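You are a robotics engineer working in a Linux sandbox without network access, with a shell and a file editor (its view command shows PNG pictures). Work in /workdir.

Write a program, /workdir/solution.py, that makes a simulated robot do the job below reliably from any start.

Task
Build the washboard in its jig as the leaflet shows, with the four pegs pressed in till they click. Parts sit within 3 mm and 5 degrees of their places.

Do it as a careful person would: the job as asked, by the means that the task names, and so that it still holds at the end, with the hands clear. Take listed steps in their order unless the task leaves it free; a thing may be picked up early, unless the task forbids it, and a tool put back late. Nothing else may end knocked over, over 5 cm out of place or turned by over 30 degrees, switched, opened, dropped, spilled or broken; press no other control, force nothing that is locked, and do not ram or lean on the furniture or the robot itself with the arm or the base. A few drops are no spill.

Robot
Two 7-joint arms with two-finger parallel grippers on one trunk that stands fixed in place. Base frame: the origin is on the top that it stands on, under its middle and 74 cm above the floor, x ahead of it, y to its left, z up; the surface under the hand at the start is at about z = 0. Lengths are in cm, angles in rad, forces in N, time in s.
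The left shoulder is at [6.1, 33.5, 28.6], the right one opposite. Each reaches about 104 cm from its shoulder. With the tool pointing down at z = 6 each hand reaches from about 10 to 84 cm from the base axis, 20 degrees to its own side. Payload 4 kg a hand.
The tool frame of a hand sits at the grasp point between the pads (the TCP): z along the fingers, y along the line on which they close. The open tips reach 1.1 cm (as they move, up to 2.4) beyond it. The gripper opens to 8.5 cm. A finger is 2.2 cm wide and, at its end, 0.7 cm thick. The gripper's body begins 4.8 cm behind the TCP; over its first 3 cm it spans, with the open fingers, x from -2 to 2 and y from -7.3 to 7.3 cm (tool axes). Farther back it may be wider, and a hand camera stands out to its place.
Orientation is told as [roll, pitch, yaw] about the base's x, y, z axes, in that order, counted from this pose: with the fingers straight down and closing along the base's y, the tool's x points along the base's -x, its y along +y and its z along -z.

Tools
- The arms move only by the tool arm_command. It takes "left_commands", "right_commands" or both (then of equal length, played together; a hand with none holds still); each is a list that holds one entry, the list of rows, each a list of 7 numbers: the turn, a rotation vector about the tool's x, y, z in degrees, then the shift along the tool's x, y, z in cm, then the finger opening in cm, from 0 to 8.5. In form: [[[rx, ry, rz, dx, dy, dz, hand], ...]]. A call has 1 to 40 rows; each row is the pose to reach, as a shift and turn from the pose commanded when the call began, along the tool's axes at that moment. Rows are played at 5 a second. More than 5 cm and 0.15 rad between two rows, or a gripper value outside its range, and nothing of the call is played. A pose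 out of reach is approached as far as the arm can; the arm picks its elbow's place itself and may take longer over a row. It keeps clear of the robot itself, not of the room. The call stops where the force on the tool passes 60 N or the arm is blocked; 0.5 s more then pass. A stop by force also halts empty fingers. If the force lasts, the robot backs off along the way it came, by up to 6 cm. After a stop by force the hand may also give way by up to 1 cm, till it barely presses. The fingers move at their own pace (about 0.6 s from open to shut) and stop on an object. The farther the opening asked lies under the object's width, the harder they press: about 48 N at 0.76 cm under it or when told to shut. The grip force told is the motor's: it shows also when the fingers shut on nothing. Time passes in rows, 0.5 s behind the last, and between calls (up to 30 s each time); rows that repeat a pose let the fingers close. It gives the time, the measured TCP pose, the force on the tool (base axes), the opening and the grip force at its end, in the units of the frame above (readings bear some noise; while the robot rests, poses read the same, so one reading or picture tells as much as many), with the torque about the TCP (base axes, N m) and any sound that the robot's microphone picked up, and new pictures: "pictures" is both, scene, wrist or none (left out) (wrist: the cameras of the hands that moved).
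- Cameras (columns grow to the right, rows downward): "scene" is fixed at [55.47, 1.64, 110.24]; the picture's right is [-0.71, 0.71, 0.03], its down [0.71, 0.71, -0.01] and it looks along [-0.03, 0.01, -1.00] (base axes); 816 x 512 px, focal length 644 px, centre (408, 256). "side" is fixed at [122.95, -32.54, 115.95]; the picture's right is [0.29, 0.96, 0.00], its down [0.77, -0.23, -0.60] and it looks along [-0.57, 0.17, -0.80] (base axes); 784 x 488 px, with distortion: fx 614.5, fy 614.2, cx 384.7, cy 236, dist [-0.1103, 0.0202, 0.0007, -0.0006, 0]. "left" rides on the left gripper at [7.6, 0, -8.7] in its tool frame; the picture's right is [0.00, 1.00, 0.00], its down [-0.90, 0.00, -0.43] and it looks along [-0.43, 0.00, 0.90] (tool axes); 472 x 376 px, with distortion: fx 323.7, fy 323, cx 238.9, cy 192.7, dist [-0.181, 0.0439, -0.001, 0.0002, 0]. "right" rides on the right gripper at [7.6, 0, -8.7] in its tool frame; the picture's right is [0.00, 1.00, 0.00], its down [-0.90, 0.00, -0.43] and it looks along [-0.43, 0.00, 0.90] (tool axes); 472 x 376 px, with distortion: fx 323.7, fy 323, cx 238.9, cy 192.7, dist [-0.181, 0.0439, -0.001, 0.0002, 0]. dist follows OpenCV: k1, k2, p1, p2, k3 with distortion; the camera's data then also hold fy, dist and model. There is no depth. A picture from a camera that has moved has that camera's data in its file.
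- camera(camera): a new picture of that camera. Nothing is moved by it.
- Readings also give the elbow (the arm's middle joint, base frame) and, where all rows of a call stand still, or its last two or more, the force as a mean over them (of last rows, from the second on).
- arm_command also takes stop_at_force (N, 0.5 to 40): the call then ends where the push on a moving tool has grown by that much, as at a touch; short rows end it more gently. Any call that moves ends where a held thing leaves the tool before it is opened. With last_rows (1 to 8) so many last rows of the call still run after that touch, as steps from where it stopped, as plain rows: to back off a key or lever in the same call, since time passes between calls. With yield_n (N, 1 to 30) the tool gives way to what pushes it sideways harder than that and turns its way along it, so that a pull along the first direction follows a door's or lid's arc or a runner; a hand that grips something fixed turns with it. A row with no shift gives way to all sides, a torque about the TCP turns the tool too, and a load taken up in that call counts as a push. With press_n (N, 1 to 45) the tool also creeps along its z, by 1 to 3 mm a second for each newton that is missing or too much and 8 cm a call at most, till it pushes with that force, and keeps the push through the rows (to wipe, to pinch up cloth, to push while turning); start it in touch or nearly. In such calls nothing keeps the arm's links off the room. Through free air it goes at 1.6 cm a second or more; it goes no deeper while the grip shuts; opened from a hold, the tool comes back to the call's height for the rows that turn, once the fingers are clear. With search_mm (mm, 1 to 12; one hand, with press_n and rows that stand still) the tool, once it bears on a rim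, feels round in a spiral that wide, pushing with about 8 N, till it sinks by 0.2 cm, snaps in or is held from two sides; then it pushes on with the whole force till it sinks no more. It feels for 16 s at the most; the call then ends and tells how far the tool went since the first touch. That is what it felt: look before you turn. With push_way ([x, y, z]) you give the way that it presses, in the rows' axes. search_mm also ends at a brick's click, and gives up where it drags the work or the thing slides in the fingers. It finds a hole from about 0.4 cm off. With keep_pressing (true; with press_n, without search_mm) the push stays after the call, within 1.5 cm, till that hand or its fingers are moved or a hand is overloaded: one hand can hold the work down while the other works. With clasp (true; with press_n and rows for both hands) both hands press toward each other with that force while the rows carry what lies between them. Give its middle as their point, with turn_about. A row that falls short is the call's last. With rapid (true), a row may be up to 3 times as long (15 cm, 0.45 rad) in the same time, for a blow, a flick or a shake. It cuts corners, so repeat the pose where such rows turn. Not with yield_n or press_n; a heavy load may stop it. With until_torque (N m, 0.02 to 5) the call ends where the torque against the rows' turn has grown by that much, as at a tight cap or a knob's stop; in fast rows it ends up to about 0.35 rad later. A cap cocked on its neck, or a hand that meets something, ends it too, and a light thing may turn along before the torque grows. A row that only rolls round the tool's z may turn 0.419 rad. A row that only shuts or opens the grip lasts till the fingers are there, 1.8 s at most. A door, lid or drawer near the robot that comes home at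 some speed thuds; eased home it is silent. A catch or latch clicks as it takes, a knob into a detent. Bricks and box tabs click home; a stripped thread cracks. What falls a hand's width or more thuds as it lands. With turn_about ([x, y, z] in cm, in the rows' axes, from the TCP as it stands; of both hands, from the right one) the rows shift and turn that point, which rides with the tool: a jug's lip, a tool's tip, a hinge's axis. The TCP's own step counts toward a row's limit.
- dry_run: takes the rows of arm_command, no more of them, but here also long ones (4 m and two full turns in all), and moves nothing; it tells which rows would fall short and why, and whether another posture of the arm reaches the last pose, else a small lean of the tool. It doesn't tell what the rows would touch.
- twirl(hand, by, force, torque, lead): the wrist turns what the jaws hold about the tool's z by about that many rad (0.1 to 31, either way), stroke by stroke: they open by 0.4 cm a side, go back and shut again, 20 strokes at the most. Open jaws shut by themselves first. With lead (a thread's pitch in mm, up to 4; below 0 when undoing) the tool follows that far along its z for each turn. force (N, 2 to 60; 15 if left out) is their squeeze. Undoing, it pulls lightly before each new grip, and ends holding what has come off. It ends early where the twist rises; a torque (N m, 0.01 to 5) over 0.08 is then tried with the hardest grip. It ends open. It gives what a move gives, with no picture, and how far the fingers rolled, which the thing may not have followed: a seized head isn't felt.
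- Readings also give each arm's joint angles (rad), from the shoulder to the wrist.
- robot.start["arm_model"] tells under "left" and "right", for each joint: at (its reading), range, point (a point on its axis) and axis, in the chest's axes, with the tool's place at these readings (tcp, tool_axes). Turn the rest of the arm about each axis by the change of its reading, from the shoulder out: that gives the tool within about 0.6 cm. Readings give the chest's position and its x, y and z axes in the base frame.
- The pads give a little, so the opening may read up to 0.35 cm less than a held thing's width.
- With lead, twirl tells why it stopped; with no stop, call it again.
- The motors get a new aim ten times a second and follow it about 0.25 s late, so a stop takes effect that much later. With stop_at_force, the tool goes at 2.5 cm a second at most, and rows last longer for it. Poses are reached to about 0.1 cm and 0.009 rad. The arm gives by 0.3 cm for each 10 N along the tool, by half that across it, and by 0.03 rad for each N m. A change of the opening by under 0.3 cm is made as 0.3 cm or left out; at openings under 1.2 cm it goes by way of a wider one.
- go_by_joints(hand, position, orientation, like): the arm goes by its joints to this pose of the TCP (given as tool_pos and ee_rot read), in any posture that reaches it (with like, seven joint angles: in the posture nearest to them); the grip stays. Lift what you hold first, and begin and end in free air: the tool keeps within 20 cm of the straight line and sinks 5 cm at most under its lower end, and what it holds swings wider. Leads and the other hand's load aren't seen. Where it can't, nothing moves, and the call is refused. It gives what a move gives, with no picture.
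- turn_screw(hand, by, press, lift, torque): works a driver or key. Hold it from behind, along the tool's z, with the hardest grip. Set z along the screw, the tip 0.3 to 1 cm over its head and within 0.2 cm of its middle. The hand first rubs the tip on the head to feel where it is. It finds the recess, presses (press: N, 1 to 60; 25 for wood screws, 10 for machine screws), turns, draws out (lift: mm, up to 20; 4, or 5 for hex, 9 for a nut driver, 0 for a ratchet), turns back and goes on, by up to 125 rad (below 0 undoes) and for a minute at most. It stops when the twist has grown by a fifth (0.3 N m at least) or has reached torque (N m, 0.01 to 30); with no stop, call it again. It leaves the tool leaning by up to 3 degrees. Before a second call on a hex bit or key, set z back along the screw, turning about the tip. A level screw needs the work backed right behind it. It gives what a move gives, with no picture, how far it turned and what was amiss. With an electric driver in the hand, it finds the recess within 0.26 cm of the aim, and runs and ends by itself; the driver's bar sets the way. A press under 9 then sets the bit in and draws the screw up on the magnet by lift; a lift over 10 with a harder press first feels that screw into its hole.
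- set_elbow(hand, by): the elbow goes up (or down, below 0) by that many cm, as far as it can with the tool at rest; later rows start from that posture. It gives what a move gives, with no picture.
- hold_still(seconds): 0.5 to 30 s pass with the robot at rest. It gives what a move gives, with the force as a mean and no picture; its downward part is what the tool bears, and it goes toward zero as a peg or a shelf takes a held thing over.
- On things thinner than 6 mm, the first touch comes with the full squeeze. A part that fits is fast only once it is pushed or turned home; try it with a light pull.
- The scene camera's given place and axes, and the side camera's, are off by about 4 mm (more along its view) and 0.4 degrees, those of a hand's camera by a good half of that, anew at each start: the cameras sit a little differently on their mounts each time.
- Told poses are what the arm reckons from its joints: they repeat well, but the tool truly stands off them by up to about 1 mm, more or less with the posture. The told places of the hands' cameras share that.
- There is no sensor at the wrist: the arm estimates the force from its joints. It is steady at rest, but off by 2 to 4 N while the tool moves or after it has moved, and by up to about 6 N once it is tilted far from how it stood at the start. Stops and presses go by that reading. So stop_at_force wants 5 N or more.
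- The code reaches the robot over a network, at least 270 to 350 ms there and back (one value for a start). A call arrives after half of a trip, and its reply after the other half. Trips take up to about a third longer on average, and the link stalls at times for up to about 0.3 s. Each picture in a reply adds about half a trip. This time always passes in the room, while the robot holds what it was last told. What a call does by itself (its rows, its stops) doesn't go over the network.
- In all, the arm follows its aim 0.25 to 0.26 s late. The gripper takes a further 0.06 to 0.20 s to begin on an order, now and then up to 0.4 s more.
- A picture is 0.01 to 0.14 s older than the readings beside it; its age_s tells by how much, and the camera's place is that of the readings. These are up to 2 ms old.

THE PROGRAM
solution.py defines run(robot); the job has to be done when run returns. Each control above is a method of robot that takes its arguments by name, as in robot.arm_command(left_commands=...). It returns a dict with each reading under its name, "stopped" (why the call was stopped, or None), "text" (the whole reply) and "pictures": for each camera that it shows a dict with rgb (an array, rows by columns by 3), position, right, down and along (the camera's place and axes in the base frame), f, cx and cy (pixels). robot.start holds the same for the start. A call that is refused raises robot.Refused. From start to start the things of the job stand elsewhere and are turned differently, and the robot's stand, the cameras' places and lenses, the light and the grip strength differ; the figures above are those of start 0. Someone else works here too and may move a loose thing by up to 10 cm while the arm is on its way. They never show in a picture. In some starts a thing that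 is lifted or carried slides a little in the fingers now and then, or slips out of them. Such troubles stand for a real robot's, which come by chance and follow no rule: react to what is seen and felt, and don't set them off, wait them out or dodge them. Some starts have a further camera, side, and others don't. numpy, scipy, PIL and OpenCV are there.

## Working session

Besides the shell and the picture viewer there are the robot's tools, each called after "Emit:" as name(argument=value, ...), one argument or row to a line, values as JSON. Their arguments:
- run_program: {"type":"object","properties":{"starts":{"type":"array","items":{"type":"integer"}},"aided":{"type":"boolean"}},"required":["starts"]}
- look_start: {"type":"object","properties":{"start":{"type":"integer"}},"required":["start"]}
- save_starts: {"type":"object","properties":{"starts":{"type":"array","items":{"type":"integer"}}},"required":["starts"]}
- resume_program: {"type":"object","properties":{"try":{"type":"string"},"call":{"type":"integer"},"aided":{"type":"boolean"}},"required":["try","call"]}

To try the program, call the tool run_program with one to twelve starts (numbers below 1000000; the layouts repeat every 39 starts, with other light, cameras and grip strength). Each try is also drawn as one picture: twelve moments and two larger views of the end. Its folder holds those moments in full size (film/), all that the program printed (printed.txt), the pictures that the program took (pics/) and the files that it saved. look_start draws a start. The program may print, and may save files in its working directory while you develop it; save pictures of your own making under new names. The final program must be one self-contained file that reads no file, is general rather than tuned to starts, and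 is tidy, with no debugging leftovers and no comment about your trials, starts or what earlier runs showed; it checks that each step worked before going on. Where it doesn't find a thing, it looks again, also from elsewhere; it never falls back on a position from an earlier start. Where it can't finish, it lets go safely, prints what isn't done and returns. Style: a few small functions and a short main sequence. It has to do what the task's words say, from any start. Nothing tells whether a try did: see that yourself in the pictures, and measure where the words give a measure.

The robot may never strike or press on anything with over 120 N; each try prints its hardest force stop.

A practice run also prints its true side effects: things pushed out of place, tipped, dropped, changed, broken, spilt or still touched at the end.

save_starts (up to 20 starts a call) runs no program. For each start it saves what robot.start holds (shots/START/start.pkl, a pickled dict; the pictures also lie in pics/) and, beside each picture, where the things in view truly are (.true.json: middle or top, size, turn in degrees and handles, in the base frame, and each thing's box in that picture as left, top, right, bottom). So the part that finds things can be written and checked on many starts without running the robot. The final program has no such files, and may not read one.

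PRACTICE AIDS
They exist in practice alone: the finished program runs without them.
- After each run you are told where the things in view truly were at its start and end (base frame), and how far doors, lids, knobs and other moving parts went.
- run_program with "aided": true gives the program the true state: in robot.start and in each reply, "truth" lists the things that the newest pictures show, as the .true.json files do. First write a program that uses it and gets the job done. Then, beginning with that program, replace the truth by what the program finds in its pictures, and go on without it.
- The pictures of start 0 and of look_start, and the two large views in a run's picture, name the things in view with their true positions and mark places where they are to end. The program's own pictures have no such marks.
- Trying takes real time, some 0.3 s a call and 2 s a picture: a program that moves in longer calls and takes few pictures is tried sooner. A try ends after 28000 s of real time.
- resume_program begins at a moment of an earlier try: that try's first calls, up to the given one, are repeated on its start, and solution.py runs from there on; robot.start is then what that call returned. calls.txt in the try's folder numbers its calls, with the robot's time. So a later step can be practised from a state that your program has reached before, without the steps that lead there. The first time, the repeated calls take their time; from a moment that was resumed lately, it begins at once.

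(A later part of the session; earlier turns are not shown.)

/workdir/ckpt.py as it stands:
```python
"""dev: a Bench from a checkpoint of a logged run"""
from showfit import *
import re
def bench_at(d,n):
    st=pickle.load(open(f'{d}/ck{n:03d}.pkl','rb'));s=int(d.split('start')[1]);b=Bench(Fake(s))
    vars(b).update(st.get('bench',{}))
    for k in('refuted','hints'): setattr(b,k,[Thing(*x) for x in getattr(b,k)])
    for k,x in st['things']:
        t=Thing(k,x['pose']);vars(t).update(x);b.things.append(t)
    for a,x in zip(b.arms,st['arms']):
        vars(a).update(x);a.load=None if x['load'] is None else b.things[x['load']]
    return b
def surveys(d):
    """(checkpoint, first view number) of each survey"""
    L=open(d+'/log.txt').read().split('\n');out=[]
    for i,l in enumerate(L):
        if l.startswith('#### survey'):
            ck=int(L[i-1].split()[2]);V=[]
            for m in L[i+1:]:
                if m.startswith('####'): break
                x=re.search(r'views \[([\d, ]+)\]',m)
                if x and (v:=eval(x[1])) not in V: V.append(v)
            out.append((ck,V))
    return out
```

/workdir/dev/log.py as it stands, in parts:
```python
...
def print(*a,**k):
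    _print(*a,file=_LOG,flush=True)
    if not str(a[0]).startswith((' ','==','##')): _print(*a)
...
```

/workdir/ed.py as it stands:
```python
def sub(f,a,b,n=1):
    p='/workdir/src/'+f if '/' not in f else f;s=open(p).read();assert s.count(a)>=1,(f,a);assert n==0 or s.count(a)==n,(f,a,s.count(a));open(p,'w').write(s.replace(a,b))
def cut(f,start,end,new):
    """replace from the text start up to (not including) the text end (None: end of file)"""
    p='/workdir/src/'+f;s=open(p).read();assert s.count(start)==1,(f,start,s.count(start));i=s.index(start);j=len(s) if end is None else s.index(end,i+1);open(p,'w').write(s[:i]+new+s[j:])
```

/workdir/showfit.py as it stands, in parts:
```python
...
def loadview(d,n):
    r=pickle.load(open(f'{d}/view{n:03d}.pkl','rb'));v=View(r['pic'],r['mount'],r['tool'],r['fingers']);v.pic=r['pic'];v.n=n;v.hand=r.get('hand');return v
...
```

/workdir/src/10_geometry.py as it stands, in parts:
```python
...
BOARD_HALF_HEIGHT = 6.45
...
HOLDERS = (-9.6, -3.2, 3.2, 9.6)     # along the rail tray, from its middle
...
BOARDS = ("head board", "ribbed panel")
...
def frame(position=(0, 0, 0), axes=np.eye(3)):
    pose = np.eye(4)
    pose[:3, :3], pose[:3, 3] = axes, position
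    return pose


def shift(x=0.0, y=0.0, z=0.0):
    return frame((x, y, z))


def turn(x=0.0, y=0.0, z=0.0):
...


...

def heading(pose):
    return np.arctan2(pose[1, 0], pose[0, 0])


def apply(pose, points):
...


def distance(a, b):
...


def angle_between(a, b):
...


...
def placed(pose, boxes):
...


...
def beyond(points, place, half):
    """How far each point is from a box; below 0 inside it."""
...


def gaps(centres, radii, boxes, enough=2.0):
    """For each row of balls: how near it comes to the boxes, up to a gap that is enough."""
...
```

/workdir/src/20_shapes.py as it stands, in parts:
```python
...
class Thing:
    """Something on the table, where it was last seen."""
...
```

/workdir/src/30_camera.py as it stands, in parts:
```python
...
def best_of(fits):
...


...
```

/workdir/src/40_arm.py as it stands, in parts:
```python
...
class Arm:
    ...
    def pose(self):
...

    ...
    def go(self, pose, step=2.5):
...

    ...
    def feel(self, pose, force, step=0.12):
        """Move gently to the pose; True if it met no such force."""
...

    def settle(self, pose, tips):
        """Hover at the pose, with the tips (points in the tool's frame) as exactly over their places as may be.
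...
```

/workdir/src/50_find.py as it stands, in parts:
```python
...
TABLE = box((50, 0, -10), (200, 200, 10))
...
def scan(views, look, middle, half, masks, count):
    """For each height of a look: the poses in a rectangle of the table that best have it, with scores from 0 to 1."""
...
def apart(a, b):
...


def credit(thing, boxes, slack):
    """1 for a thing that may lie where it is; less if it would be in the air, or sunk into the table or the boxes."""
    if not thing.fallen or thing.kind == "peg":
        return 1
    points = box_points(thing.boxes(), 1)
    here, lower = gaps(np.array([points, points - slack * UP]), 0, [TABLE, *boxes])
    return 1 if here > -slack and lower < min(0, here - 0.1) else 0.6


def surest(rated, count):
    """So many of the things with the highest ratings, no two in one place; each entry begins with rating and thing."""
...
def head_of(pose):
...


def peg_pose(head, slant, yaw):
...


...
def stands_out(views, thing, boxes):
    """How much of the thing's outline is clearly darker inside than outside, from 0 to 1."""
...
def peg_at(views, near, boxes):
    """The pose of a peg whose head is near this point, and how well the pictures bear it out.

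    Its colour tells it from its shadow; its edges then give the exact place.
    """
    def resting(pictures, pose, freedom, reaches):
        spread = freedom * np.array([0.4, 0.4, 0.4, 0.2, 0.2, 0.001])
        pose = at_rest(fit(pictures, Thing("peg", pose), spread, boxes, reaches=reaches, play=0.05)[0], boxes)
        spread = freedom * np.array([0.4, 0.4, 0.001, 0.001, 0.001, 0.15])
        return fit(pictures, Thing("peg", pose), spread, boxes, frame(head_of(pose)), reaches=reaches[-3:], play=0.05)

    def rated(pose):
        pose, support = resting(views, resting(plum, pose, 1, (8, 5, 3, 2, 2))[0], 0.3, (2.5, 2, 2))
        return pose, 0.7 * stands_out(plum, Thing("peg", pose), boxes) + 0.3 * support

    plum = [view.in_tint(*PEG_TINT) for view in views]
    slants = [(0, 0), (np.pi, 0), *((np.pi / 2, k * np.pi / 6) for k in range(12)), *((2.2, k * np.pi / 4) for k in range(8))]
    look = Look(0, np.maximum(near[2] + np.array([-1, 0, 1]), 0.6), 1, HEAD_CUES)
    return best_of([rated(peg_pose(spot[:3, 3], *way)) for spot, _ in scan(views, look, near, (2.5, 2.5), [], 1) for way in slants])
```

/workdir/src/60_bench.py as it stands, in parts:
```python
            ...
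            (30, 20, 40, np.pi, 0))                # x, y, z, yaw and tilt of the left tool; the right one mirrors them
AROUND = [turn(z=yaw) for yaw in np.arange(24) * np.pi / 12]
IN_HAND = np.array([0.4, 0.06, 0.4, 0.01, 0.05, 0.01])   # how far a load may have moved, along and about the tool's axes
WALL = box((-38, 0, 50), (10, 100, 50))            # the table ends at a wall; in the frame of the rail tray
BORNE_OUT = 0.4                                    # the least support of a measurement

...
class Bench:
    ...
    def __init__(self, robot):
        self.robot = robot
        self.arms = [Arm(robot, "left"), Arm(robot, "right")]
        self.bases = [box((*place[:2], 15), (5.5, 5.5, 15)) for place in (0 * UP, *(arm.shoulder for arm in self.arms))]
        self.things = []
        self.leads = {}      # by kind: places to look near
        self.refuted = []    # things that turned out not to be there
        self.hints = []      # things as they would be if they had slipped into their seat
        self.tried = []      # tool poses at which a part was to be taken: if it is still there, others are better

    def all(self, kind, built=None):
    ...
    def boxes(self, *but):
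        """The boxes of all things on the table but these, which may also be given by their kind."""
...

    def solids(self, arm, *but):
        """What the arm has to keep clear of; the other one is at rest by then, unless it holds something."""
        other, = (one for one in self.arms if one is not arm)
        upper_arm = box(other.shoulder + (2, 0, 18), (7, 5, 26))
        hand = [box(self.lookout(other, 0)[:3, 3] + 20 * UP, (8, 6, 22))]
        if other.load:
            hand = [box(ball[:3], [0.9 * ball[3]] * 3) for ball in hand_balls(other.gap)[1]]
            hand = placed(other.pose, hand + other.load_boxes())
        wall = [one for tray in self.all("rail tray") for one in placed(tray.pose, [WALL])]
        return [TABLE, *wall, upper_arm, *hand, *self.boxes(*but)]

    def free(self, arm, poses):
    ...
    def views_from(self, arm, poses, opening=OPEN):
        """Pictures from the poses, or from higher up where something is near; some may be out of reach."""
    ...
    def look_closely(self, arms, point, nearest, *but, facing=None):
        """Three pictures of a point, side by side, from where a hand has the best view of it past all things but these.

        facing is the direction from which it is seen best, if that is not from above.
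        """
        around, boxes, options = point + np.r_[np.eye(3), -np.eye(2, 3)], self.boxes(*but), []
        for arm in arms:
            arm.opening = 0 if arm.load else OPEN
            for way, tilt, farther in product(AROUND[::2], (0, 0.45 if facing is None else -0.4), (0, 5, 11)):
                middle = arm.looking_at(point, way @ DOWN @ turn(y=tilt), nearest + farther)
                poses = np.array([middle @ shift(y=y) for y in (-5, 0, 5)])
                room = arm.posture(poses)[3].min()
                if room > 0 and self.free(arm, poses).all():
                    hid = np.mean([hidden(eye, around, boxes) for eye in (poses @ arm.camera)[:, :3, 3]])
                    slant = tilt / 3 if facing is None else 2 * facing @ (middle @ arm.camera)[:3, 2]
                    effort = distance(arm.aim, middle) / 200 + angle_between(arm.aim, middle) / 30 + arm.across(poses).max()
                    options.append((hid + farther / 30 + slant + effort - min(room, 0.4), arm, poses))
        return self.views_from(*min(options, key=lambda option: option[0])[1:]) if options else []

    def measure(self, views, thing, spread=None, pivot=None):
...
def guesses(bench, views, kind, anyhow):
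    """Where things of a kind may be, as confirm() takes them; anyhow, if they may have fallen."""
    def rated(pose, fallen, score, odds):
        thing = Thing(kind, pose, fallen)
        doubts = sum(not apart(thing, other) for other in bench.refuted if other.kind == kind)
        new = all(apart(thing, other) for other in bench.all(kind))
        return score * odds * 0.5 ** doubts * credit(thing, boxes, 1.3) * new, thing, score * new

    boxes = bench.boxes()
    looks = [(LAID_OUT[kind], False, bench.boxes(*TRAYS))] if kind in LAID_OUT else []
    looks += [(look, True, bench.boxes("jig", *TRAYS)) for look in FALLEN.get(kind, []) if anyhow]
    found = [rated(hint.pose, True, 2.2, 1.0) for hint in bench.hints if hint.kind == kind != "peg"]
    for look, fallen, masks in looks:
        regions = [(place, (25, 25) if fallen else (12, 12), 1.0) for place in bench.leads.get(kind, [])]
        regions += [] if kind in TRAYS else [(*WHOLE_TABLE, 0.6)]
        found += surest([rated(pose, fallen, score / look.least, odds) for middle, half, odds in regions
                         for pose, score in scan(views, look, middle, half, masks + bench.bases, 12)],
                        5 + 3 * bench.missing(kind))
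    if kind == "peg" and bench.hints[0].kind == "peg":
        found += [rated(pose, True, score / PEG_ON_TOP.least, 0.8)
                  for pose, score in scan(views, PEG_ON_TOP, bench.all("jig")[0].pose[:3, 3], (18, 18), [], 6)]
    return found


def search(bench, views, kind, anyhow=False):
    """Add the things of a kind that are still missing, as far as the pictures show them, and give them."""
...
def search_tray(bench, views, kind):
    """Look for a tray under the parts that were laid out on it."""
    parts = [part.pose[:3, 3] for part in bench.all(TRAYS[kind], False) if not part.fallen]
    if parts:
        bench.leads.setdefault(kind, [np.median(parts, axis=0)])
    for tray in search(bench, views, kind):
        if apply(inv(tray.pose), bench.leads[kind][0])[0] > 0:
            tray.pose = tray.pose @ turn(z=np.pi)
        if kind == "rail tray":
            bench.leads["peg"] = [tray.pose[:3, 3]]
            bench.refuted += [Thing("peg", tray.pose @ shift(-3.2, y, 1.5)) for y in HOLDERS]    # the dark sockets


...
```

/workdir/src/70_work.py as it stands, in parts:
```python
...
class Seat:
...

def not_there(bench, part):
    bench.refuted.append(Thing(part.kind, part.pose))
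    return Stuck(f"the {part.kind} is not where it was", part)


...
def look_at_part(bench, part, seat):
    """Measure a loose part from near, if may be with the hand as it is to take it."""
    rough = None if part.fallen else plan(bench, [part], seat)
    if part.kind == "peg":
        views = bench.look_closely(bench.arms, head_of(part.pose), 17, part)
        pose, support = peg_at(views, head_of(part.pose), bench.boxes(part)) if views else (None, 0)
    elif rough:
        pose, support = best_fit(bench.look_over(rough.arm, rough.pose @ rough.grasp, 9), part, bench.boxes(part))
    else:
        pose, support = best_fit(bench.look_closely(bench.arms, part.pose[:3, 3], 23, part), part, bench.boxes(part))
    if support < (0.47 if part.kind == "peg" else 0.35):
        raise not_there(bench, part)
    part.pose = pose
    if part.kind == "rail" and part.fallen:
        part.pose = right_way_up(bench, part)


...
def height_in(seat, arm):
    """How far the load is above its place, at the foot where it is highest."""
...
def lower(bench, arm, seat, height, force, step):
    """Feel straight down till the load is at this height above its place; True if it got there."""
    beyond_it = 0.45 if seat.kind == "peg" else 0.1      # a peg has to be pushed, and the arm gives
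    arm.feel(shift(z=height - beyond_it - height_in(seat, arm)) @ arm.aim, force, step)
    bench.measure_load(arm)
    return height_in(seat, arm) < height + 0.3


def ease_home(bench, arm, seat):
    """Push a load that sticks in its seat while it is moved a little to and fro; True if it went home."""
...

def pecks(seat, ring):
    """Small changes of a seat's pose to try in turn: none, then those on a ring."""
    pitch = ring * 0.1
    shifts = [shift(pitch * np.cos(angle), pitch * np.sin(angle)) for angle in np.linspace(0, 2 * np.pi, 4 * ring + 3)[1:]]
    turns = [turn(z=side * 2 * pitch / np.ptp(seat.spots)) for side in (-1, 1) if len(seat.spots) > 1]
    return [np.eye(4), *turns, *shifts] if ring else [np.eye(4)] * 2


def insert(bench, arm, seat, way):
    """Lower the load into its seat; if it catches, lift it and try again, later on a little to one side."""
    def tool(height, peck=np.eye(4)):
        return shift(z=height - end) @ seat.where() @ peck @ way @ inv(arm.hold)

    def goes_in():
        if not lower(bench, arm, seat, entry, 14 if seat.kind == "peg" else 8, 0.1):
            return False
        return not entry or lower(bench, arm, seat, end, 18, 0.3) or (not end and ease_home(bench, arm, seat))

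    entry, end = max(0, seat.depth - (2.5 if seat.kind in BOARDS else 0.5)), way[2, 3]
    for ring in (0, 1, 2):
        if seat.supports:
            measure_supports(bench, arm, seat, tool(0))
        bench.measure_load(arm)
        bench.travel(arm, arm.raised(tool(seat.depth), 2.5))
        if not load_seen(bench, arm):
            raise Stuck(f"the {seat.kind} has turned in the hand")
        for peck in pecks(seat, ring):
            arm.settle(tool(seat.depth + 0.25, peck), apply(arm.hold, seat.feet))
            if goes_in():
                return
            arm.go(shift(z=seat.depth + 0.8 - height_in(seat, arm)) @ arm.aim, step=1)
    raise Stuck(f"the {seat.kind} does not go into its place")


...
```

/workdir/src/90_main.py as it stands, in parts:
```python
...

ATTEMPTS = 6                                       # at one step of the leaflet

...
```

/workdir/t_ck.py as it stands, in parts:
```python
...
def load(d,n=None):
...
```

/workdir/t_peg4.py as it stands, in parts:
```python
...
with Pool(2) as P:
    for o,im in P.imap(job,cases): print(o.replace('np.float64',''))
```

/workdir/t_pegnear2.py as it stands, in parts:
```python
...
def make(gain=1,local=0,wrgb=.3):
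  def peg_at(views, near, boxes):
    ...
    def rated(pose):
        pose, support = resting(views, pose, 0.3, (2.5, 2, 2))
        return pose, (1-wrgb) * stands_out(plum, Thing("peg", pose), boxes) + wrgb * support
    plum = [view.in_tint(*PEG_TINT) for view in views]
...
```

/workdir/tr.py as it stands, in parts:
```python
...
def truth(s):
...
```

```bash
cd /workdir && python3 - <<'E'
from ed import *
sub('70_work.py','''    return height_in(seat, arm) < height + 0.3
''','''    return height_in(seat, arm) < height + (0.7 if seat.kind in BOARDS else 0.3)    # grooves hide how a board lies
''')
sub('70_work.py','''def pecks(seat, ring):''','''def sidle(arm, seat, tool):
    """Take a board in between the tenons, to this tool pose: one corner first, which nudges its rail aside for the other."""
    foot, slant = tool @ arm.hold @ shift(z=-BOARD_HALF_HEIGHT), 1 / np.ptp(seat.spots)
    steps = ((-0.3, 2.2, slant), (-0.3, 1.35, slant), (0.25, 1.35, slant), (0.25, 0.5, 0), (0, 0.5, 0))
    first, *others = (foot @ shift(x, z=z) @ turn(y=lean) @ inv(foot) @ tool for x, z, lean in steps)
    arm.go(first)
    return all(arm.feel(pose, 8, step=0.25) for pose in others)


def pecks(seat, ring):''')
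sub('70_work.py','''    def goes_in():
        if not lower(bench, arm, seat, entry, 14 if seat.kind == "peg" else 8, 0.1):
            return False
        return not entry or lower(bench, arm, seat, end, 18, 0.3) or (not end and ease_home(bench, arm, seat))

    entry, end = max(0, seat.depth - (2.5 if seat.kind in BOARDS else 0.5)), way[2, 3]
''','''    def goes_in(peck):
        if grooved and not sidle(arm, seat, tool(hover, peck)):
            return False
        arm.settle(tool(hover, peck), apply(arm.hold, seat.feet))
        if not lower(bench, arm, seat, entry, 14 if seat.kind == "peg" else 8, 0.1):
            return False
        return not entry or lower(bench, arm, seat, end, 18, 0.3) or (not end and ease_home(bench, arm, seat))

    grooved = seat.kind in BOARDS and seat.supports
    hover = seat.depth + (-1.4 if grooved else 0.25)
    entry, end = max(0, seat.depth - (3 if seat.kind in BOARDS else 0.5)), way[2, 3]
''')
sub('70_work.py','''            arm.settle(tool(seat.depth + 0.25, peck), apply(arm.hold, seat.feet))
            if goes_in():
''','''            if goes_in(peck):
''')
E
cat v/pn2.txt; ls v/pegnear2*; ps aux | grep -c pegnear; cat smoke.py | head -80
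```

```text
4
"""kinematic mock: planning and control flow on saved layouts, with perfect sight. usage: smoke.py [log] [drop=KIND] starts.."""
import sys,os,glob,pickle,time,traceback,io,contextlib
os.environ['OMP_NUM_THREADS']='1'
import numpy as np
from multiprocessing import Pool
from tr import truth
LOG='log' in sys.argv
DROP=[a[5:].replace('_',' ') for a in sys.argv if a.startswith('drop=')]
src=''.join(open(f).read() for f in sorted(glob.glob('/workdir/src/[0-9]*.py')))
NAMES={'washboard jig':'jig','washboard leg':'leg','washboard rail':'rail','washboard leaflet':'leaflet','rail board':'rail tray','leg board':'leg tray','panel board':'panel tray'}
def job(s0):
    s=s0%39;rng=np.random.default_rng(s0)
    G={};exec(compile(src,'src','exec'),G);g=type('G',(),{k:staticmethod(v) if callable(v) and not isinstance(v,type) else v for k,v in G.items() if not k.startswith('__')})
    T=[]
    for t in truth(s):
        k=NAMES.get(t['name'],t['name']);c=list(t['centre'])
        if k not in g.SHAPES or k=='panel tray': continue
        if k in('jig','leaflet','rail tray','leg tray'): c[2]=0
        p=g.level(*c,np.radians(t['yaw']))
        if k=='peg' and t['tilt']>1: p=PEGS(s,t,g)
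        if k=='leg' and t['tilt']>3: p=p@g.turn(x=np.radians(t['tilt']))
        T.append(G['Thing'](k,p,k=='peg'))
    K=lambda k:[t for t in T if t.kind==k]
    if not K('leaflet'): T.append(G['Thing']('leaflet',g.level(22,-20,0,2.36)))
    if K('head board') and K('ribbed panel'): T.append(G['Thing']('panel tray',g.lined_up(K('ribbed panel')+K('head board'),np.array([-4.1,4.1]),-7.3)))
    B=[];notes=[];drops=list(DROP);due=[None];dragging=[0]
    def fall(part):
        b=B[0];jig=b.all('jig')[0]
        for _ in range(2000):
            xy=part.pose[:2,3]+rng.normal(0,7,2)
            lie={'rail':g.shift(z=1.19)@g.turn(y=np.pi/2)@g.turn(z=rng.integers(4)*np.pi/2),'leg':g.shift(z=1),'peg':g.shift(z=.95)@g.turn(y=np.pi/2)}.get(part.kind,g.shift(z=.3)@g.turn(x=np.pi/2))
            for z in (0,.8,1):
                p=g.level(*xy,z,rng.uniform(0,6.3))@lie;pts=g.apply(p,g.box_points(part.shape.boxes,.7))
                rel=g.apply(np.linalg.inv(jig.pose),p[:3,3]);on=z==0 or any(g.beyond(np.r_[xy,z-.05],*t.boxes()[0])<0 for t in b.things if t.kind in('jig',*g.TRAYS))
                if on and np.hypot(*xy)<78 and g.gaps(pts[None],0,b.boxes(part))[0]>-.02: return p
    class R:
        Refused=KeyError
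        def __init__(r):
            r.start=pickle.load(open(f'/workdir/shots/{s}/start.pkl','rb'));r.t=0;r.n=0;r.arms={};r.state={k:v for k,v in r.start.items() if k not in('pictures',)}
            r.pose={h:g.frame(r.start[h+'_tool_pos'],g.Rotation.from_euler('xyz',r.start[h+'_ee_rot']).as_matrix())@g.DOWN for h in('left','right')}
            r.cam={h:np.linalg.inv(r.pose[h])@g.View(r.start['pictures'][h]).told for h in r.pose};r.width=3.2
        def reply(r,text='',**more):
            r.n+=1
            for h,p in r.pose.items():
                r.state[h+'_tool_pos']=p[:3,3].copy();r.state[h+'_ee_rot']=g.Rotation.from_matrix((p@g.DOWN)[:3,:3]).as_euler('xyz');r.state[h+'_joint angles']=[0]*7
            r.state.update(time=r.t,stopped=None,text=text);return {**r.state,**more}
        def arm_command(r,**k):
            more={}
            for h,arm in zip(r.pose,B[0].arms):
                if h+'_commands' in k:
                    rows=np.array(k[h+'_commands'][0]);assert 1<=len(rows)<=40
                    P=[r.pose[h]]+[r.pose[h]@g.twist(np.r_[x[3:6],np.radians(x[:3])]) for x in rows]
                    for a,b in zip(P,P[1:]):
                        d=g.untwist(np.linalg.inv(a)@b);assert np.linalg.norm(d[:3])<5 and np.linalg.norm(d[3:])<.15,d
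                    r.pose[h]=P[-1];r.t+=len(rows)/5+.9
                    if arm.load and due[0] is not None:
                        due[0]-=1
                        if due[0]<0:
                            due[0]=None;r.width=0;arm.load.pose=r.pose[h]@arm.hold;p=fall(arm.load);T.append(G['Thing'](arm.load.kind,p,True));notes.append('DROP(%.0f,%.0f,%.1f)'%tuple(p[:3,3]))
                    r.state[h+'_finger_gap']=rows[-1,6] if rows[-1,6]>0 else r.width
                    if not arm.load and rows[-1,6]==0 and r.pose[h][2,3]<21.5 and r.pose[h][2,3]>19 and k.get('stop_at_force')==6: r.pose[h][2,3]=21.46;more=dict(stopped='force')
            if dragging[0] and k.get('stop_at_force'): r.pose[[h for h in r.pose if h+'_commands' in k][0]][2,3]+=1;more=dict(stopped='force')
            return r.reply('',**more,**(dict(heard='snap') if 'press_n' in k else {}))
        def hold_still(r,seconds): r.t+=seconds;return r.reply()
        def go_by_joints(r,hand,position,orientation,like):
            notes.append('J') if r.n>10 else 0
            r.pose[hand]=g.frame(position,g.Rotation.from_euler('xyz',orientation).as_matrix())@g.DOWN;return r.reply()
        def camera(r,camera):
            c=r.pose[camera]@r.cam[camera];p=dict(r.start['pictures'][camera]);p.update(rgb=p['rgb'][:8,:8],position=c[:3,3],right=c[:3,0],down=c[:3,1],along=c[:3,2]);r.t+=.6;r.n+=1
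            return dict(pictures={camera:p})
    r=R()
    def guesses(bench,views,kind,anyhow):
        out=K(kind)
        for t in out: T.remove(t)
        return [(2,t,2) for t in out]
    _rc=G['recheck']
    def recheck(bench,views):
        T.extend(bench.all('peg',False));_rc(bench,views)
    G['recheck']=recheck;G['guesses']=guesses;G['fit']=lambda views,thing,*a,**k:(thing.pose,.9 if views else 0);G['calibrate']=lambda *a:None;G['stands_out']=lambda *a:0
    G['peg_at']=lambda views,head,boxes:(min(B[0].all('peg'),key=lambda t:np.linalg.norm(g.head_of(t.pose)-head)).pose,.9)ls: cannot access 'v/pegnear2*': No such file or directory
```

```bash
cd /workdir && sleep 420; cat v/pn2.txt; ls v/pegnear2*; ps aux | grep pegnear | head -3; cat t_pegset.py
```

```text
96 time 8.0
v/pegnear2_src.pkl
"""collect all close peg looks of logged runs -> v/pegset.pkl"""
from ckpt import *
S=[]
for d in sorted(glob.glob('runs/02[68]_start*')+glob.glob('runs/029_start*')+glob.glob('runs/03*_start*')):
    if not os.path.exists(d+'/fits.pkl'): continue
    F=loadfits(d);s=int(d.split('start')[1]);T=[np.array(t['centre']) for t in truth(s%39) if t['name']=='peg']
    L=open(d+'/log.txt').read().split('\n');down=None
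    for l in L:
        m=re.search(r'SETDOWN peg \[([-\d. ]+)\|',l)
        if m: down=np.array(m[1].split(),float)
        if l.startswith('####') : down=None
        m=re.search(r'fit#(\d+) pegAT|fit#(\d+) peg AT',l)
        if m:
            k=int(m[1] or m[2]);f=F[k-1];near=f['prior'][:3,3];t=min(T,key=lambda t:norm((t-near)[:2]))
            S.append(dict(d=d,k=k,views=f['views'],near=near,boxes=f['boxes'],old=(f['pose'],f['sup']),true=t if norm((t-near)[:2])<2.3 else None,down=down))
pickle.dump(S,open('v/pegset.pkl','wb'));print(len(S),sum(s['true'] is not None for s in S),sum(s['down'] is not None for s in S))
for i,s in enumerate(S[:0]):
    if s['true'] is not None and (norm(s['old'][0][:3,3]-s['true'])>.25 or s['old'][1]<.7) or s['true'] is None and s['down'] is None: print(i,s['d'][5:],s['k'],s['near'],s['true'],s['old'][0][:3,3],'%.2f'%s['old'][1])
```

```bash
cd /workdir && grep -nE "^[a-z#]|FOUND peg|peg AT|pegAT" runs/030_start108/log.txt | sed -n '/put_in leg/,$p' | tail -n +9 | cut -c1-200 | sed 's/delta.*//; s/views \[[^]]*\]//; s/| -*0.0 -*0.0 -*0.0. axis .0. 0. 1.//' | tail -50; cat t_pegfar.py
```

```text
377:#### survey
421:  FOUND peg fallen [34.75 -24.45 2.30 ] score/odds [(2.97, 2.97)]
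422:  FOUND peg fallen [37.41 -37.11 0.20 ] score/odds [(2.77, 2.77)]
423:  FOUND peg fallen [50.08 -20.11 1.10 ] score/odds [(2.57, 2.57)]
424:  FOUND peg fallen [52.75 -26.78 1.10 ] score/odds [(2.36, 2.36)]
428:#### start_peg peg
433:    fit#97 peg AT [ 34.75 -24.45   2.9 ] axis [ 0. -0.  1.]  sup 0.85 -> [34.83 -24.49 2.18 | 0.0 0.0 -3.2] 
474:#### press peg
486:#### start_peg peg
498:    fit#104 peg AT [ 37.41 -37.11   0.8 ] axis [-0.81 -0.59 -0.  ]  sup 0.74 -> [37.72 -36.74 0.94 | 106.7 34.6 -106.7] 
529:    fit#109 peg AT [55.22  3.2   1.7 ] axis [0.08 1.   0.  ]  sup 0.84 -> [55.42 2.55 1.72 | -66.1 71.3 66.1] 
567:#### press peg
577:#### start_peg peg
590:    fit#117 peg AT [ 50.08 -20.11   1.7 ] axis [ 0.99 -0.13 -0.  ]  sup 0.44 -> [50.01 -20.50 0.94 | 5.9 89.9 -5.9] 
591:the peg is not where it was
596:#### survey
634:  FOUND peg fallen [52.75 -26.78 1.10 ] score/odds [(2.31, 2.31)]
635:  FOUND peg fallen [44.08 -16.45 0.20 ] score/odds [(1.8, 1.8)]
639:#### start_peg peg
650:    fit#130 peg AT [ 52.75 -26.78   1.7 ] axis [-0.98  0.2  -0.  ]  sup 0.61 -> [52.99 -26.80 1.74 | -121.2 12.2 121.2] 
675:    fit#135 peg AT [55.1   3.14  1.65] axis [ 0.09  1.   -0.  ]  sup 0.82 -> [55.23 2.55 1.72 | -65.6 71.6 65.6] 
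715:#### press peg
729:#### start_peg peg
735:    fit#142 peg AT [ 44.08 -16.45   0.8 ] axis [ 0.02  0.78 -0.62]  sup 0.32 -> [44.08 -16.58 1.13 | -95.4 97.4 46.0] 
736:the peg is not where it was
740:#### survey
778:  FOUND peg fallen [41.08 -17.45 2.30 ] score/odds [(1.47, 1.47)]
782:#### start_peg peg
786:    fit#155 peg AT [ 41.08 -17.45   2.9 ] axis [ 0.03 -0.99 -0.1 ]  sup 0.24 -> [41.25 -15.31 1.81 | 72.1 74.6 -65.1] 
787:the peg is not where it was
791:#### survey
826:  FOUND peg fallen [58.64 0.60 18.40 ] score/odds [(1.89, 1.51)]
830:#### start_peg peg
834:    fit#168 peg AT [58.64  0.6  19.  ] axis [ 0.8   0.   -0.59]  sup 0.11 -> [56.62 2.06 20.16 | -0.0 126.4 0.0] 
835:the peg is not where it was
841:#### survey
879:  FOUND peg fallen [47.08 -34.11 0.20 ] score/odds [(1.55, 1.55)]
883:#### start_peg peg
889:    fit#181 peg AT [ 47.08 -34.11   0.8 ] axis [0.84 0.55 0.  ]  sup 0.12 -> [47.22 -34.26 0.55 | -26.2 87.2 26.2] 
890:the peg is not where it was
895:#### survey
933:  FOUND peg fallen [45.75 -56.78 2.30 ] score/odds [(1.98, 1.98)]
937:#### start_peg peg
938:the peg is not where it was
944:#### survey
982:  FOUND peg fallen [44.08 -58.45 0.20 ] score/odds [(1.6, 1.6)]
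986:#### start_peg peg
987:the peg is not where it was
997:not in place: 1 x peg
"""far peg search on the first peg survey of logged runs, with variants of the cues"""
from ckpt import *
import offline
from multiprocessing import Pool
def cues(*spec): return [cue(t,c,sh,ring((0.5,0.5),(o,o),0,(3,3))) for t,c,sh,o in spec]
M=(1,-2,1)
VAR={'old':HEAD_CUES,'D+M.12':cues((DARK,.35,.6,1.5),(M,.12,.6,1.5)),'M.15':cues((M,.15,.6,1.5)),'D+2M':cues((DARK,.35,.6,1.5),(M,.12,.6,1.5),(M,.18,.8,1.5)),
 'mix':cues(((.75,-2,1),.25,.6,1.5)),'mix.8':cues(((.75,-2,1),.22,.8,1.5)),'mix2':cues(((.85,-2,1),.2,.7,1.5)),'mix3':cues(((.6,-2,1),.32,.7,1.5))}
def job(d):
    L=open(d+'/log.txt').read().split('\n');i=next((i for i,l in enumerate(L) if 'FOUND peg' in l),None)
    if i is None: return None
    j=max(k for k in range(i) if L[k].startswith('#### survey'));ck=int(L[j-1].split()[2])
    V=max((eval(x[1]) for l in L[j:i] if (x:=re.search(r'views \[([\d, ]+)\]',l))),key=len)
    b=bench_at(d,ck);views=[loadview(d,n) for n in V];s=int(d.split('start')[1]);T=[np.array(t['centre']) for t in truth(s%39) if t['name']=='peg']
    out={}
    for name,c in VAR.items():
        offline.FALLEN['peg']=[FALLEN['peg'][0]._replace(cues=c)]
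        G=surest(guesses(b,views,'peg',True),12)
        tr=[max([g[0] for g in G if norm((head_of(g[1].pose)-t)[:2])<1.6],default=0) for t in T]
        fa=[(g[0],*g[1].pose[:2,3]) for g in G if min(norm((head_of(g[1].pose)-t)[:2]) for t in T)>=1.6]
        out[name]=min(tr),max(fa,default=(0,0,0))
    return d,out
if __name__=='__main__':
    with Pool(2) as P: R=[r for r in P.map(job,sorted(glob.glob('runs/02[68]_start*'))) if r]
    print(' '*12,*['%-20s'%n for n in VAR])
    for d,o in R: print(d[5:],*['%.1f/%.1f(%3.0f,%3.0f)%s   '%(a,*f,'!' if a<=f[0] else ' ') for a,f in o.values()])
```

```bash
cd /workdir && cat > t_pegcmp.py <<'E'
from ckpt import *
S=pickle.load(open('v/pegset.pkl','rb'))
R={f.split('_')[1][:-4]:{r[0]:r for r in pickle.load(open(f,'rb'))} for f in sorted(glob.glob('v/pegnear2_*.pkl'))}
I=list(next(iter(R.values())))
print(' '*22,*['%-12s'%k for k in R])
for i in I:
    s=S[i];t=s['true']
    row=[(r[i][2],norm(r[i][1][:3,3]-t) if t is not None else -1) for r in R.values()]
    if t is None or any(a<.6 or b>.25 for a,b in row): print('%3d %-18s'%(i,s['d'][5:]+':%d'%s['k']),*['%.2f %5.2f  '%x for x in row])
for k,r in R.items():
    T=[i for i in I if S[i]['true'] is not None]
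    print(k,'median err %.3f'%np.median([norm(r[i][1][:3,3]-S[i]['true']) for i in T]),'time %.1f'%np.mean([x[3] for x in r.values()]))
E
sleep 540; cat v/pn2.txt; OMP_NUM_THREADS=1 python3 t_pegcmp.py
```

```text
96 time 8.0
96 time 8.2
96 time 9.4
                       g2           local        src         
  5 026_start39:143    0.12 -1.00   0.13 -1.00   0.10 -1.00  
 16 026_start40:237    0.38 -1.00   0.36 -1.00   0.33 -1.00  
 37 026_start47:153    0.14 -1.00   0.16 -1.00   0.12 -1.00  
 39 026_start47:168    0.78  0.74   0.78  0.74   0.78  0.74  
 45 026_start50:127    0.78  0.62   0.78  0.62   0.78  0.62  
 72 028_start42:234    0.34 -1.00   0.40 -1.00   0.35 -1.00  
 85 028_start43:184    0.39 -1.00   0.37 -1.00   0.36 -1.00  
 88 028_start43:223    0.35 -1.00   0.36 -1.00   0.35 -1.00  
106 028_start52:97     0.58  0.11   0.58  0.11   0.58  0.11  
120 028_start56:134    0.59  0.21   0.59  0.21   0.59  0.21  
122 028_start56:147    0.48 -1.00   0.41 -1.00   0.38 -1.00  
123 028_start56:160    0.69  0.46   0.69  0.47   0.69  0.46  
130 028_start59:131    0.06  3.99   0.08  4.10   0.06  4.05  
131 028_start59:144    0.33 -1.00   0.33 -1.00   0.30 -1.00  
132 028_start59:157    0.59  0.45   0.59  0.45   0.59  0.45  
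133 028_start59:170    0.64  0.45   0.64  0.45   0.64  0.45  
134 028_start59:183    0.33 -1.00   0.34 -1.00   0.31 -1.00  
135 028_start59:196    0.24 -1.00   0.19 -1.00   0.19 -1.00  
143 029_start13:155    0.65  0.29   0.65  0.30   0.65  0.29  
144 029_start13:173    0.47  0.13   0.47  0.13   0.47  0.13  
145 029_start13:186    0.76 -1.00   0.76 -1.00   0.76 -1.00  
150 029_start13:224    0.43 -1.00   0.46 -1.00   0.41 -1.00  
151 029_start13:237    0.51  0.12   0.51  0.12   0.51  0.12  
167 029_start20:196    0.07  4.22   0.06  3.54   0.06  3.54  
168 029_start20:209    0.80  0.51   0.80  0.51   0.80  0.51  
175 029_start3:149     0.79  0.48   0.79  0.48   0.79  0.48  
180 029_start35:172    0.58  0.19   0.58  0.19   0.58  0.19  
189 030_start100:130   0.59  0.13   0.59  0.13   0.59  0.13  
191 030_start100:143   0.61  0.44   0.61  0.44   0.61  0.44  
192 030_start101:97    0.77 -1.00   0.77 -1.00   0.77 -1.00  
196 030_start101:126   0.61  0.47   0.62  0.47   0.62  0.47  
200 030_start102:123   0.42  0.15   0.58  0.08   0.57  0.08  
201 030_start102:131   0.76  0.51   0.77  0.49   0.76  0.51  
217 030_start105:132   0.79 -1.00   0.79 -1.00   0.79 -1.00  
218 030_start105:142   0.75  0.45   0.75  0.46   0.75  0.45  
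224 030_start106:126   0.53  0.21   0.53  0.21   0.52  0.21  
232 030_start107:255   0.74 -1.00   0.74 -1.00   0.74 -1.00  
236 030_start108:117   0.43  0.32   0.54  0.12   0.44  0.32  
239 030_start108:142   0.31 -1.00   0.40 -1.00   0.32 -1.00  
240 030_start108:155   0.28 -1.00   0.24 -1.00   0.24 -1.00  
241 030_start108:168   0.11 -1.00   0.13 -1.00   0.11 -1.00  
242 030_start108:181   0.11 -1.00   0.12 -1.00   0.12 -1.00  
252 030_start99:135    0.62  0.32   0.62  0.32   0.62  0.32  
g2 median err 0.153 time 8.2
local median err 0.154 time 9.4
src median err 0.153 time 8.0
```

```bash
cd /workdir && pkill -f t_pegnear2; sleep 1; pkill -f t_pegnear2; python3 - <<'E'
from ed import *
sub('50_find.py','''        pose, support = resting(views, resting(plum, pose, 1, (8, 5, 3, 2, 2))[0], 0.3, (2.5, 2, 2))
''','''        pose, support = resting(views, pose, 0.3, (2.5, 2, 2))
''')
sub('50_find.py','''    return best_of([rated(peg_pose(spot[:3, 3], *way)) for spot, _ in scan(views, look, near, (2.5, 2.5), [], 1) for way in slants])
''','''    starts = [peg_pose(spot[:3, 3], *way) for spot, _ in scan(views, look, near, (2.5, 2.5), [], 1) for way in slants]
    best = best_of([rated(resting(plum, start, 1, (8, 5, 3, 2, 2))[0]) for start in starts])
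    for _ in range(2):
        best = best_of([best, *(rated(frame(0.2 * way[:3, 0]) @ best[0]) for way in AROUND[::4])])
    return best
''')
sub('60_bench.py','''AROUND = [turn(z=yaw) for yaw in np.arange(24) * np.pi / 12]
''','')
sub('10_geometry.py','''def heading(pose):''','''AROUND = [turn(z=yaw) for yaw in np.arange(24) * np.pi / 12]


def heading(pose):''')
sub('60_bench.py','''        self.tried = []      # tool poses at which a part was to be taken: if it is still there, others are better
''','''        self.tried = []      # tool poses at which a part was looked at or gripped: next time, others are better
''')
sub('60_bench.py','''                    options.append((hid + farther / 30 + slant + effort - min(room, 0.4), arm, poses))
        return self.views_from(*min(options, key=lambda option: option[0])[1:]) if options else []
''','''                    again = sum(distance(middle, pose) < 6 and angle_between(middle, pose) < 0.8 for pose in self.tried)
                    options.append((hid + farther / 30 + slant + effort + 0.15 * again - min(room, 0.4), arm, poses))
        if not options:
            return []
        _, arm, poses = min(options, key=lambda option: option[0])
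        self.tried.append(poses[1])
        return self.views_from(arm, poses)
''')
sub('60_bench.py','''        wall = [one for tray in self.all("rail tray") for one in placed(tray.pose, [WALL])]
        return [TABLE, *wall, upper_arm, *hand, *self.boxes(*but)]
''','''        return [TABLE, *self.wall(), upper_arm, *hand, *self.boxes(*but)]
''')
sub('60_bench.py','''    def solids(self, arm, *but):''','''    def wall(self):
        return [one for tray in self.all("rail tray") for one in placed(tray.pose, [WALL])]

    def solids(self, arm, *but):''')
sub('60_bench.py','''        new = all(apart(thing, other) for other in bench.all(kind))
        return score * odds * 0.5 ** doubts * credit(thing, boxes, 1.3) * new, thing, score * new
''','''        score *= all(apart(thing, other) for other in bench.all(kind)) * all(beyond(pose[:3, 3], *one) > 0 for one in wall)
        return score * odds * 0.7 ** doubts * credit(thing, boxes, 1.3), thing, score
''')
sub('60_bench.py','''    boxes = bench.boxes()
    looks =''','''    boxes, wall = bench.boxes(), bench.wall()
    looks =''')
sub('60_bench.py','''            bench.refuted += [Thing("peg", tray.pose @ shift(-3.2, y, 1.5)) for y in HOLDERS]    # the dark sockets''','''            bench.refuted += [Thing("peg", tray.pose @ shift(-3.2, y, 1.5)) for y in 2 * HOLDERS]    # the dark sockets''')
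sub('70_work.py','''def not_there(bench, part):
    bench.refuted.append(Thing(part.kind, part.pose))
''','''def not_there(bench, part, support=0.0):
    """Doubt the part's place, twice over if nothing speaks for it."""
    bench.refuted += [Thing(part.kind, part.pose)] * (2 if support < 0.3 else 1)
''')
sub('70_work.py','''    if support < (0.47 if part.kind == "peg" else 0.35):
        raise not_there(bench, part)''','''    if support < (0.44 if part.kind == "peg" else 0.35):
        raise not_there(bench, part, support)''')
sub('50_find.py','''    if not thing.fallen or thing.kind == "peg":
        return 1
''','''    if not thing.fallen:
        return 1
    if thing.kind == "peg":
        return 1 if gaps(thing.pose[None, None, :3, 3], 0, [TABLE, *boxes], 4)[0] < 3 else 0.3
''')
sub('90_main.py','ATTEMPTS = 6 ','ATTEMPTS = 8 ')
E
cat > t_pegnear3.py <<'E'
from ckpt import *
from multiprocessing import Pool
S=pickle.load(open('v/pegset.pkl','rb'))
def job(i):
    s=S[i];V=[loadview(s['d'],n) for n in s['views']];t=time.time();p,sup=peg_at(V,s['near'],s['boxes']);return i,p,sup,norm(p[:3,3]-s['true']) if s['true'] is not None else -1
with Pool(2) as P:
    for i,p,sup,e in P.map(job,[16,72,85,88,106,122,144,150,151,200,224,236,239],1): print(i,S[i]['d'],p[:3,3],'%.2f %.2f'%(sup,e))
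E
OMP_NUM_THREADS=1 python3 t_pegnear3.py; python3 showfit.py 3 330 029/13:224@1 029/13:173@1 028/56:147@1 030/108:142@1
```

```text
16 runs/026_start40 [ 35.96 -12.54   2.85] 0.36 -1.00
72 runs/028_start42 [ 44.16 -16.52   0.86] 0.38 -1.00
85 runs/028_start43 [ 49.12 -21.15   1.03] 0.37 -1.00
88 runs/028_start43 [ 48.99 -21.29   0.81] 0.36 -1.00
106 runs/028_start52 [ 53.54 -24.1    1.1 ] 0.58 0.11
122 runs/028_start56 [ 49.03 -20.94   0.64] 0.39 -1.00
144 runs/029_start13 [ 45.97 -25.09   0.94] 0.47 0.13
150 runs/029_start13 [ 49.11 -21.1    0.59] 0.45 -1.00
151 runs/029_start13 [ 45.95 -25.09   0.94] 0.51 0.12
200 runs/030_start102 [ 62.85 -27.89   0.94] 0.58 0.08
224 runs/030_start106 [ 56.3  -40.72   0.94] 0.53 0.21
236 runs/030_start108 [ 50.02 -20.26   0.94] 0.54 0.12
239 runs/030_start108 [ 44.06 -16.49   0.95] 0.35 -1.00
```

View /workdir/v/a.png

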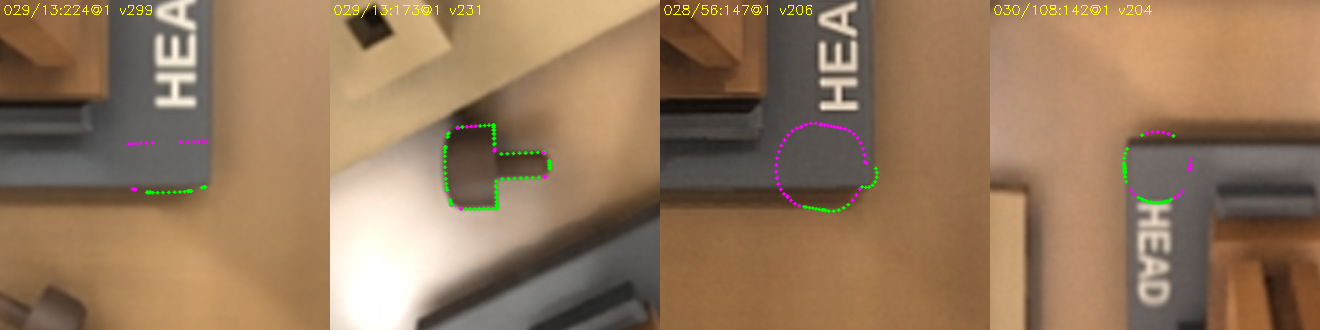

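```bash
cd /workdir && cat > t_x.py <<'E'
from ckpt import *
S=pickle.load(open('v/pegset.pkl','rb'))
R={r[0]:r for r in pickle.load(open('v/pegnear2_local.pkl','rb'))}
o=[]
for i,s in enumerate(S):
    p,sup=(R[i][1],R[i][2]) if i in R else s['old']
    if p is None or s['d'].startswith('runs/026') and i not in R: continue
    g=gaps(head_of(p)[None,None],0,[TABLE,*s['boxes']])[0]
    o.append((g,sup,i,s['true'] is not None))
print('true',[(round(g,2),round(s,2),i) for g,s,i,t in sorted(o) if s>.46][:12])
print('false',[(round(g,2),round(s,2),i) for g,s,i,t in sorted(o) if .25<s<=.46])
E
OMP_NUM_THREADS=1 python3 t_x.py | sed 's/np.float64//g'
```

```text
true [((-0.45), (0.86), 86), ((-0.32), (0.46), 150), ((-0.22), (0.96), 84), ((-0.13), (1.0), 74), ((-0.09), (0.87), 113), ((-0.09), (0.92), 69), ((-0.07), (1.0), 71), ((0.05), (0.9), 70), ((0.14), (1.0), 116), ((0.15), (1.0), 73), ((0.26), (1.0), 114), ((0.49), (0.99), 62)]
false [((-0.48), (0.4), 239), ((-0.43), (0.4), 72), ((-0.4), (0.34), 134), ((-0.35), (0.41), 122), ((-0.34), (0.37), 85), ((-0.3), (0.33), 131), ((-0.19), (0.36), 88), ((2.0), (0.36), 16)]
```

```bash
cd /workdir && cat > t_x.py <<'E'
from ckpt import *
from multiprocessing import Pool
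S=pickle.load(open('v/pegset.pkl','rb'))
def job(i):
    s=S[i];V=[loadview(s['d'],n) for n in s['views']];p,sup=peg_at(V,s['near'],s['boxes']);return i,p,sup,gaps(head_of(p)[None,None],0,[TABLE,*s['boxes']])[0]
with Pool(2) as P:
    for i,p,sup,e in P.map(job,[86,84,74,113,69,71,70,116,73,114],1): print(i,S[i]['d'],p[:3,3],p[:3,2],'%.2f %.2f'%(sup,e),S[i]['true'],S[i]['down'])
E
OMP_NUM_THREADS=1 python3 t_x.py | sed 's/np.float64//g'
```

```text
86 runs/028_start43 [ 49.55 -21.17   2.1 ] [ 0.  0. -1.] 0.32 0.50 None None
84 runs/028_start43 [ 49.11 -21.39   0.88] [ 0.04  0.79 -0.62] 0.33 -0.49 None None
74 runs/028_start42 [ 44.17 -16.53   0.91] [-0.01  0.79 -0.61] 0.38 -0.46 None None
113 runs/028_start52 [ 58.99 -27.32   1.74] [0.91 0.42 0.  ] 0.67 0.94 [ 58.8 -27.2   1.8] None
69 runs/028_start42 [ 44.09 -16.98   2.3 ] [ 0.62  0.37 -0.69] 0.23 0.88 None None
71 runs/028_start42 [ 44.14 -15.59   0.68] [ 0.04 -1.   -0.  ] 0.30 -0.33 None None
70 runs/028_start42 [ 44.18 -16.59   0.93] [ 0.02  0.83 -0.56] 0.33 -0.41 None None
116 runs/028_start52 [ 59.01 -27.32   1.74] [ 0.91  0.42 -0.  ] 0.65 0.94 [ 58.8 -27.2   1.8] None
73 runs/028_start42 [ 44.12 -16.56   0.95] [ 0.07  0.79 -0.61] 0.32 -0.43 None None
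114 runs/028_start52 [ 59.   -27.31   1.74] [ 0.91  0.42 -0.  ] 0.66 0.94 [ 58.8 -27.2   1.8] None
```

```bash
cd /workdir && python3 - <<'E'
from ed import *
sub('50_find.py','''        return 1 if gaps(thing.pose[None, None, :3, 3], 0, [TABLE, *boxes], 4)[0] < 3 else 0.3
''','''        return 1 if 0.2 < gaps(head_of(thing.pose)[None, None], 0, [TABLE, *boxes], 4)[0] < 3 else 0.5
''')
sub('50_find.py','''        return pose, 0.7 * stands_out(plum, Thing("peg", pose), boxes) + 0.3 * support
''','''        peg = Thing("peg", pose, True)
        return pose, (0.7 * stands_out(plum, peg, boxes) + 0.3 * support) * credit(peg, boxes, 0)
''')
sub('70_work.py','0.44 if part.kind','0.42 if part.kind')
E
cat > t_pegfar.py <<'E'
"""far peg search on the first peg survey of logged runs"""
from ckpt import *
from multiprocessing import Pool
def job(d):
    L=open(d+'/log.txt').read().split('\n');i=next((i for i,l in enumerate(L) if 'FOUND peg' in l),None)
    if i is None: return None
    j=max(k for k in range(i) if L[k].startswith('#### survey'));ck=int(L[j-1].split()[2])
    V=max((eval(x[1]) for l in L[j:i] if (x:=re.search(r'views \[([\d, ]+)\]',l))),key=len)
    b=bench_at(d,ck);views=[loadview(d,n) for n in V];s=int(d.split('start')[1]);T=[np.array(t['centre']) for t in truth(s%39) if t['name']=='peg']
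    if len(b.refuted)==4: b.refuted*=2
    G=surest(guesses(b,views,'peg',True),12)
    tr=[max([g[0] for g in G if norm((head_of(g[1].pose)-t)[:2])<1.6],default=0) for t in T]
    fa=[(g[0],*g[1].pose[:3,3]) for g in G if min(norm((head_of(g[1].pose)-t)[:2]) for t in T)>=1.6]
    return '%s true %s false %s'%(d[5:],np.sort(tr),['%.1f(%3.0f,%3.0f,%.1f)'%f for f in fa[:2]])
if __name__=='__main__':
    with Pool(2) as P:
        for r in P.map(job,sorted(sum((glob.glob('runs/%s_start*'%a) for a in sys.argv[1:]),[]))):
            if r: print(r)
E
OMP_NUM_THREADS=1 python3 t_pegfar.py 028 030; OMP_NUM_THREADS=1 python3 t_pegnear3.py
```

```text
028_start40 true [1.44 1.46 1.6  2.42] false ['1.2( 43,-20,2.3)', '1.0( 73,-34,1.1)']
028_start41 true [1.48 1.59 2.11 2.26] false ['1.3( 50,-20,2.3)', '1.1( 43,-20,2.3)']
028_start42 true [1.54 1.8  2.27 2.69] false ['1.0( 67,-25,2.3)', '1.0( 32,-33,2.3)']
028_start43 true [1.44 1.51 1.99 2.51] false ['1.4( 43,-20,2.3)', '1.2( 50,-20,2.3)']
028_start45 true [1.4  1.44 1.53 1.58] false ['1.0( 51,-19,2.3)', '0.9( 44,-17,2.3)']
028_start48 true [1.45 1.47 2.14 2.47] false ['1.2( 89,-15,1.1)', '0.8( 63,-36,2.3)']
028_start49 true [1.5  1.53 2.25 2.39] false ['1.0( 44,-55,2.3)', '0.9( 44,-16,0.2)']
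028_start51 true [1.44 1.45 1.5  1.52] false ['1.1( 50,-20,2.3)', '1.1( 43,-21,2.3)']
028_start52 true [1.49 1.87 2.32 2.44] false ['1.2( 49,-20,2.3)', '1.0( 73,-24,1.1)']
028_start56 true [1.48 1.59 2.46 2.73] false ['1.3( 42,-20,2.3)', '1.2( 50,-20,2.3)']
028_start59 true [1.48 2.11 2.18 2.44] false ['1.0( 50,-21,2.3)', '0.9( 49,-14,2.3)']
028_start70 true [1.54 1.58 1.62 2.63] false ['1.1( 89,-16,1.1)', '0.7(  7,-46,1.1)']
030_start100 true [1.45 1.51 1.93 2.47] false ['1.2( 50,-20,2.3)', '1.1( 42,-20,2.3)']
030_start101 true [0.   1.51 2.02 2.41] false ['2.8( 39,-38,1.1)', '1.2( 39,-16,2.3)']
030_start102 true [1.5  1.67 2.28 2.37] false ['1.2( 47,-39,2.3)', '0.9( 73,-26,1.1)']
030_start103 true [1.38 1.71 2.51 2.84] false ['0.7( 57,-16,0.2)', '0.7( 44,-13,2.3)']
030_start104 true [1.33 2.05 2.23 2.42] false ['1.3( 49,-21,2.3)', '1.1( 43,-18,2.3)']
030_start105 true [1.43 1.72 2.29 2.43] false ['1.0( 49,-21,2.3)', '1.0( 50,-18,2.3)']
030_start106 true [1.45 1.48 1.89 2.74] false ['1.2( 53,-16,2.3)', '1.1( 46,-16,2.3)']
030_start107 true [1.51 1.56 2.33 2.42] false ['1.3( 52,-10,2.3)', '1.2( 89,-16,1.1)']
030_start108 true [1.48 1.74 2.29 2.34] false ['1.0( 38, -4,2.3)', '0.9( 44,-16,0.2)']
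030_start94 true [1.5  1.51 2.43 2.7 ] false ['1.1( 50,-20,2.3)', '1.1( 50,-16,2.3)']
030_start99 true [1.53 1.78 2.03 2.52] false ['1.2( 43,-20,2.3)', '1.1( 50,-20,2.3)']
16 runs/026_start40 [ 35.96 -12.54   2.85] 0.36 -1.00
72 runs/028_start42 [ 44.49 -16.39   1.93] 0.19 -1.00
85 runs/028_start43 [ 49.12 -21.15   1.03] 0.18 -1.00
88 runs/028_start43 [ 48.99 -21.29   0.81] 0.18 -1.00
106 runs/028_start52 [ 53.37 -24.37   0.87] 0.41 0.45
122 runs/028_start56 [ 49.03 -20.94   0.64] 0.20 -1.00
144 runs/029_start13 [ 46.08 -26.08   2.41] 0.32 1.79
150 runs/029_start13 [ 49.11 -21.1    0.59] 0.23 -1.00
151 runs/029_start13 [ 46.28 -26.36   2.18] 0.37 1.84
200 runs/030_start102 [ 62.85 -27.89   0.94] 0.29 0.08
224 runs/030_start106 [ 55.87 -40.57   0.92] 0.41 0.65
236 runs/030_start108 [ 50.36 -20.59   1.8 ] 0.34 0.93
239 runs/030_start108 [ 44.06 -16.49   0.95] 0.18 -1.00
```

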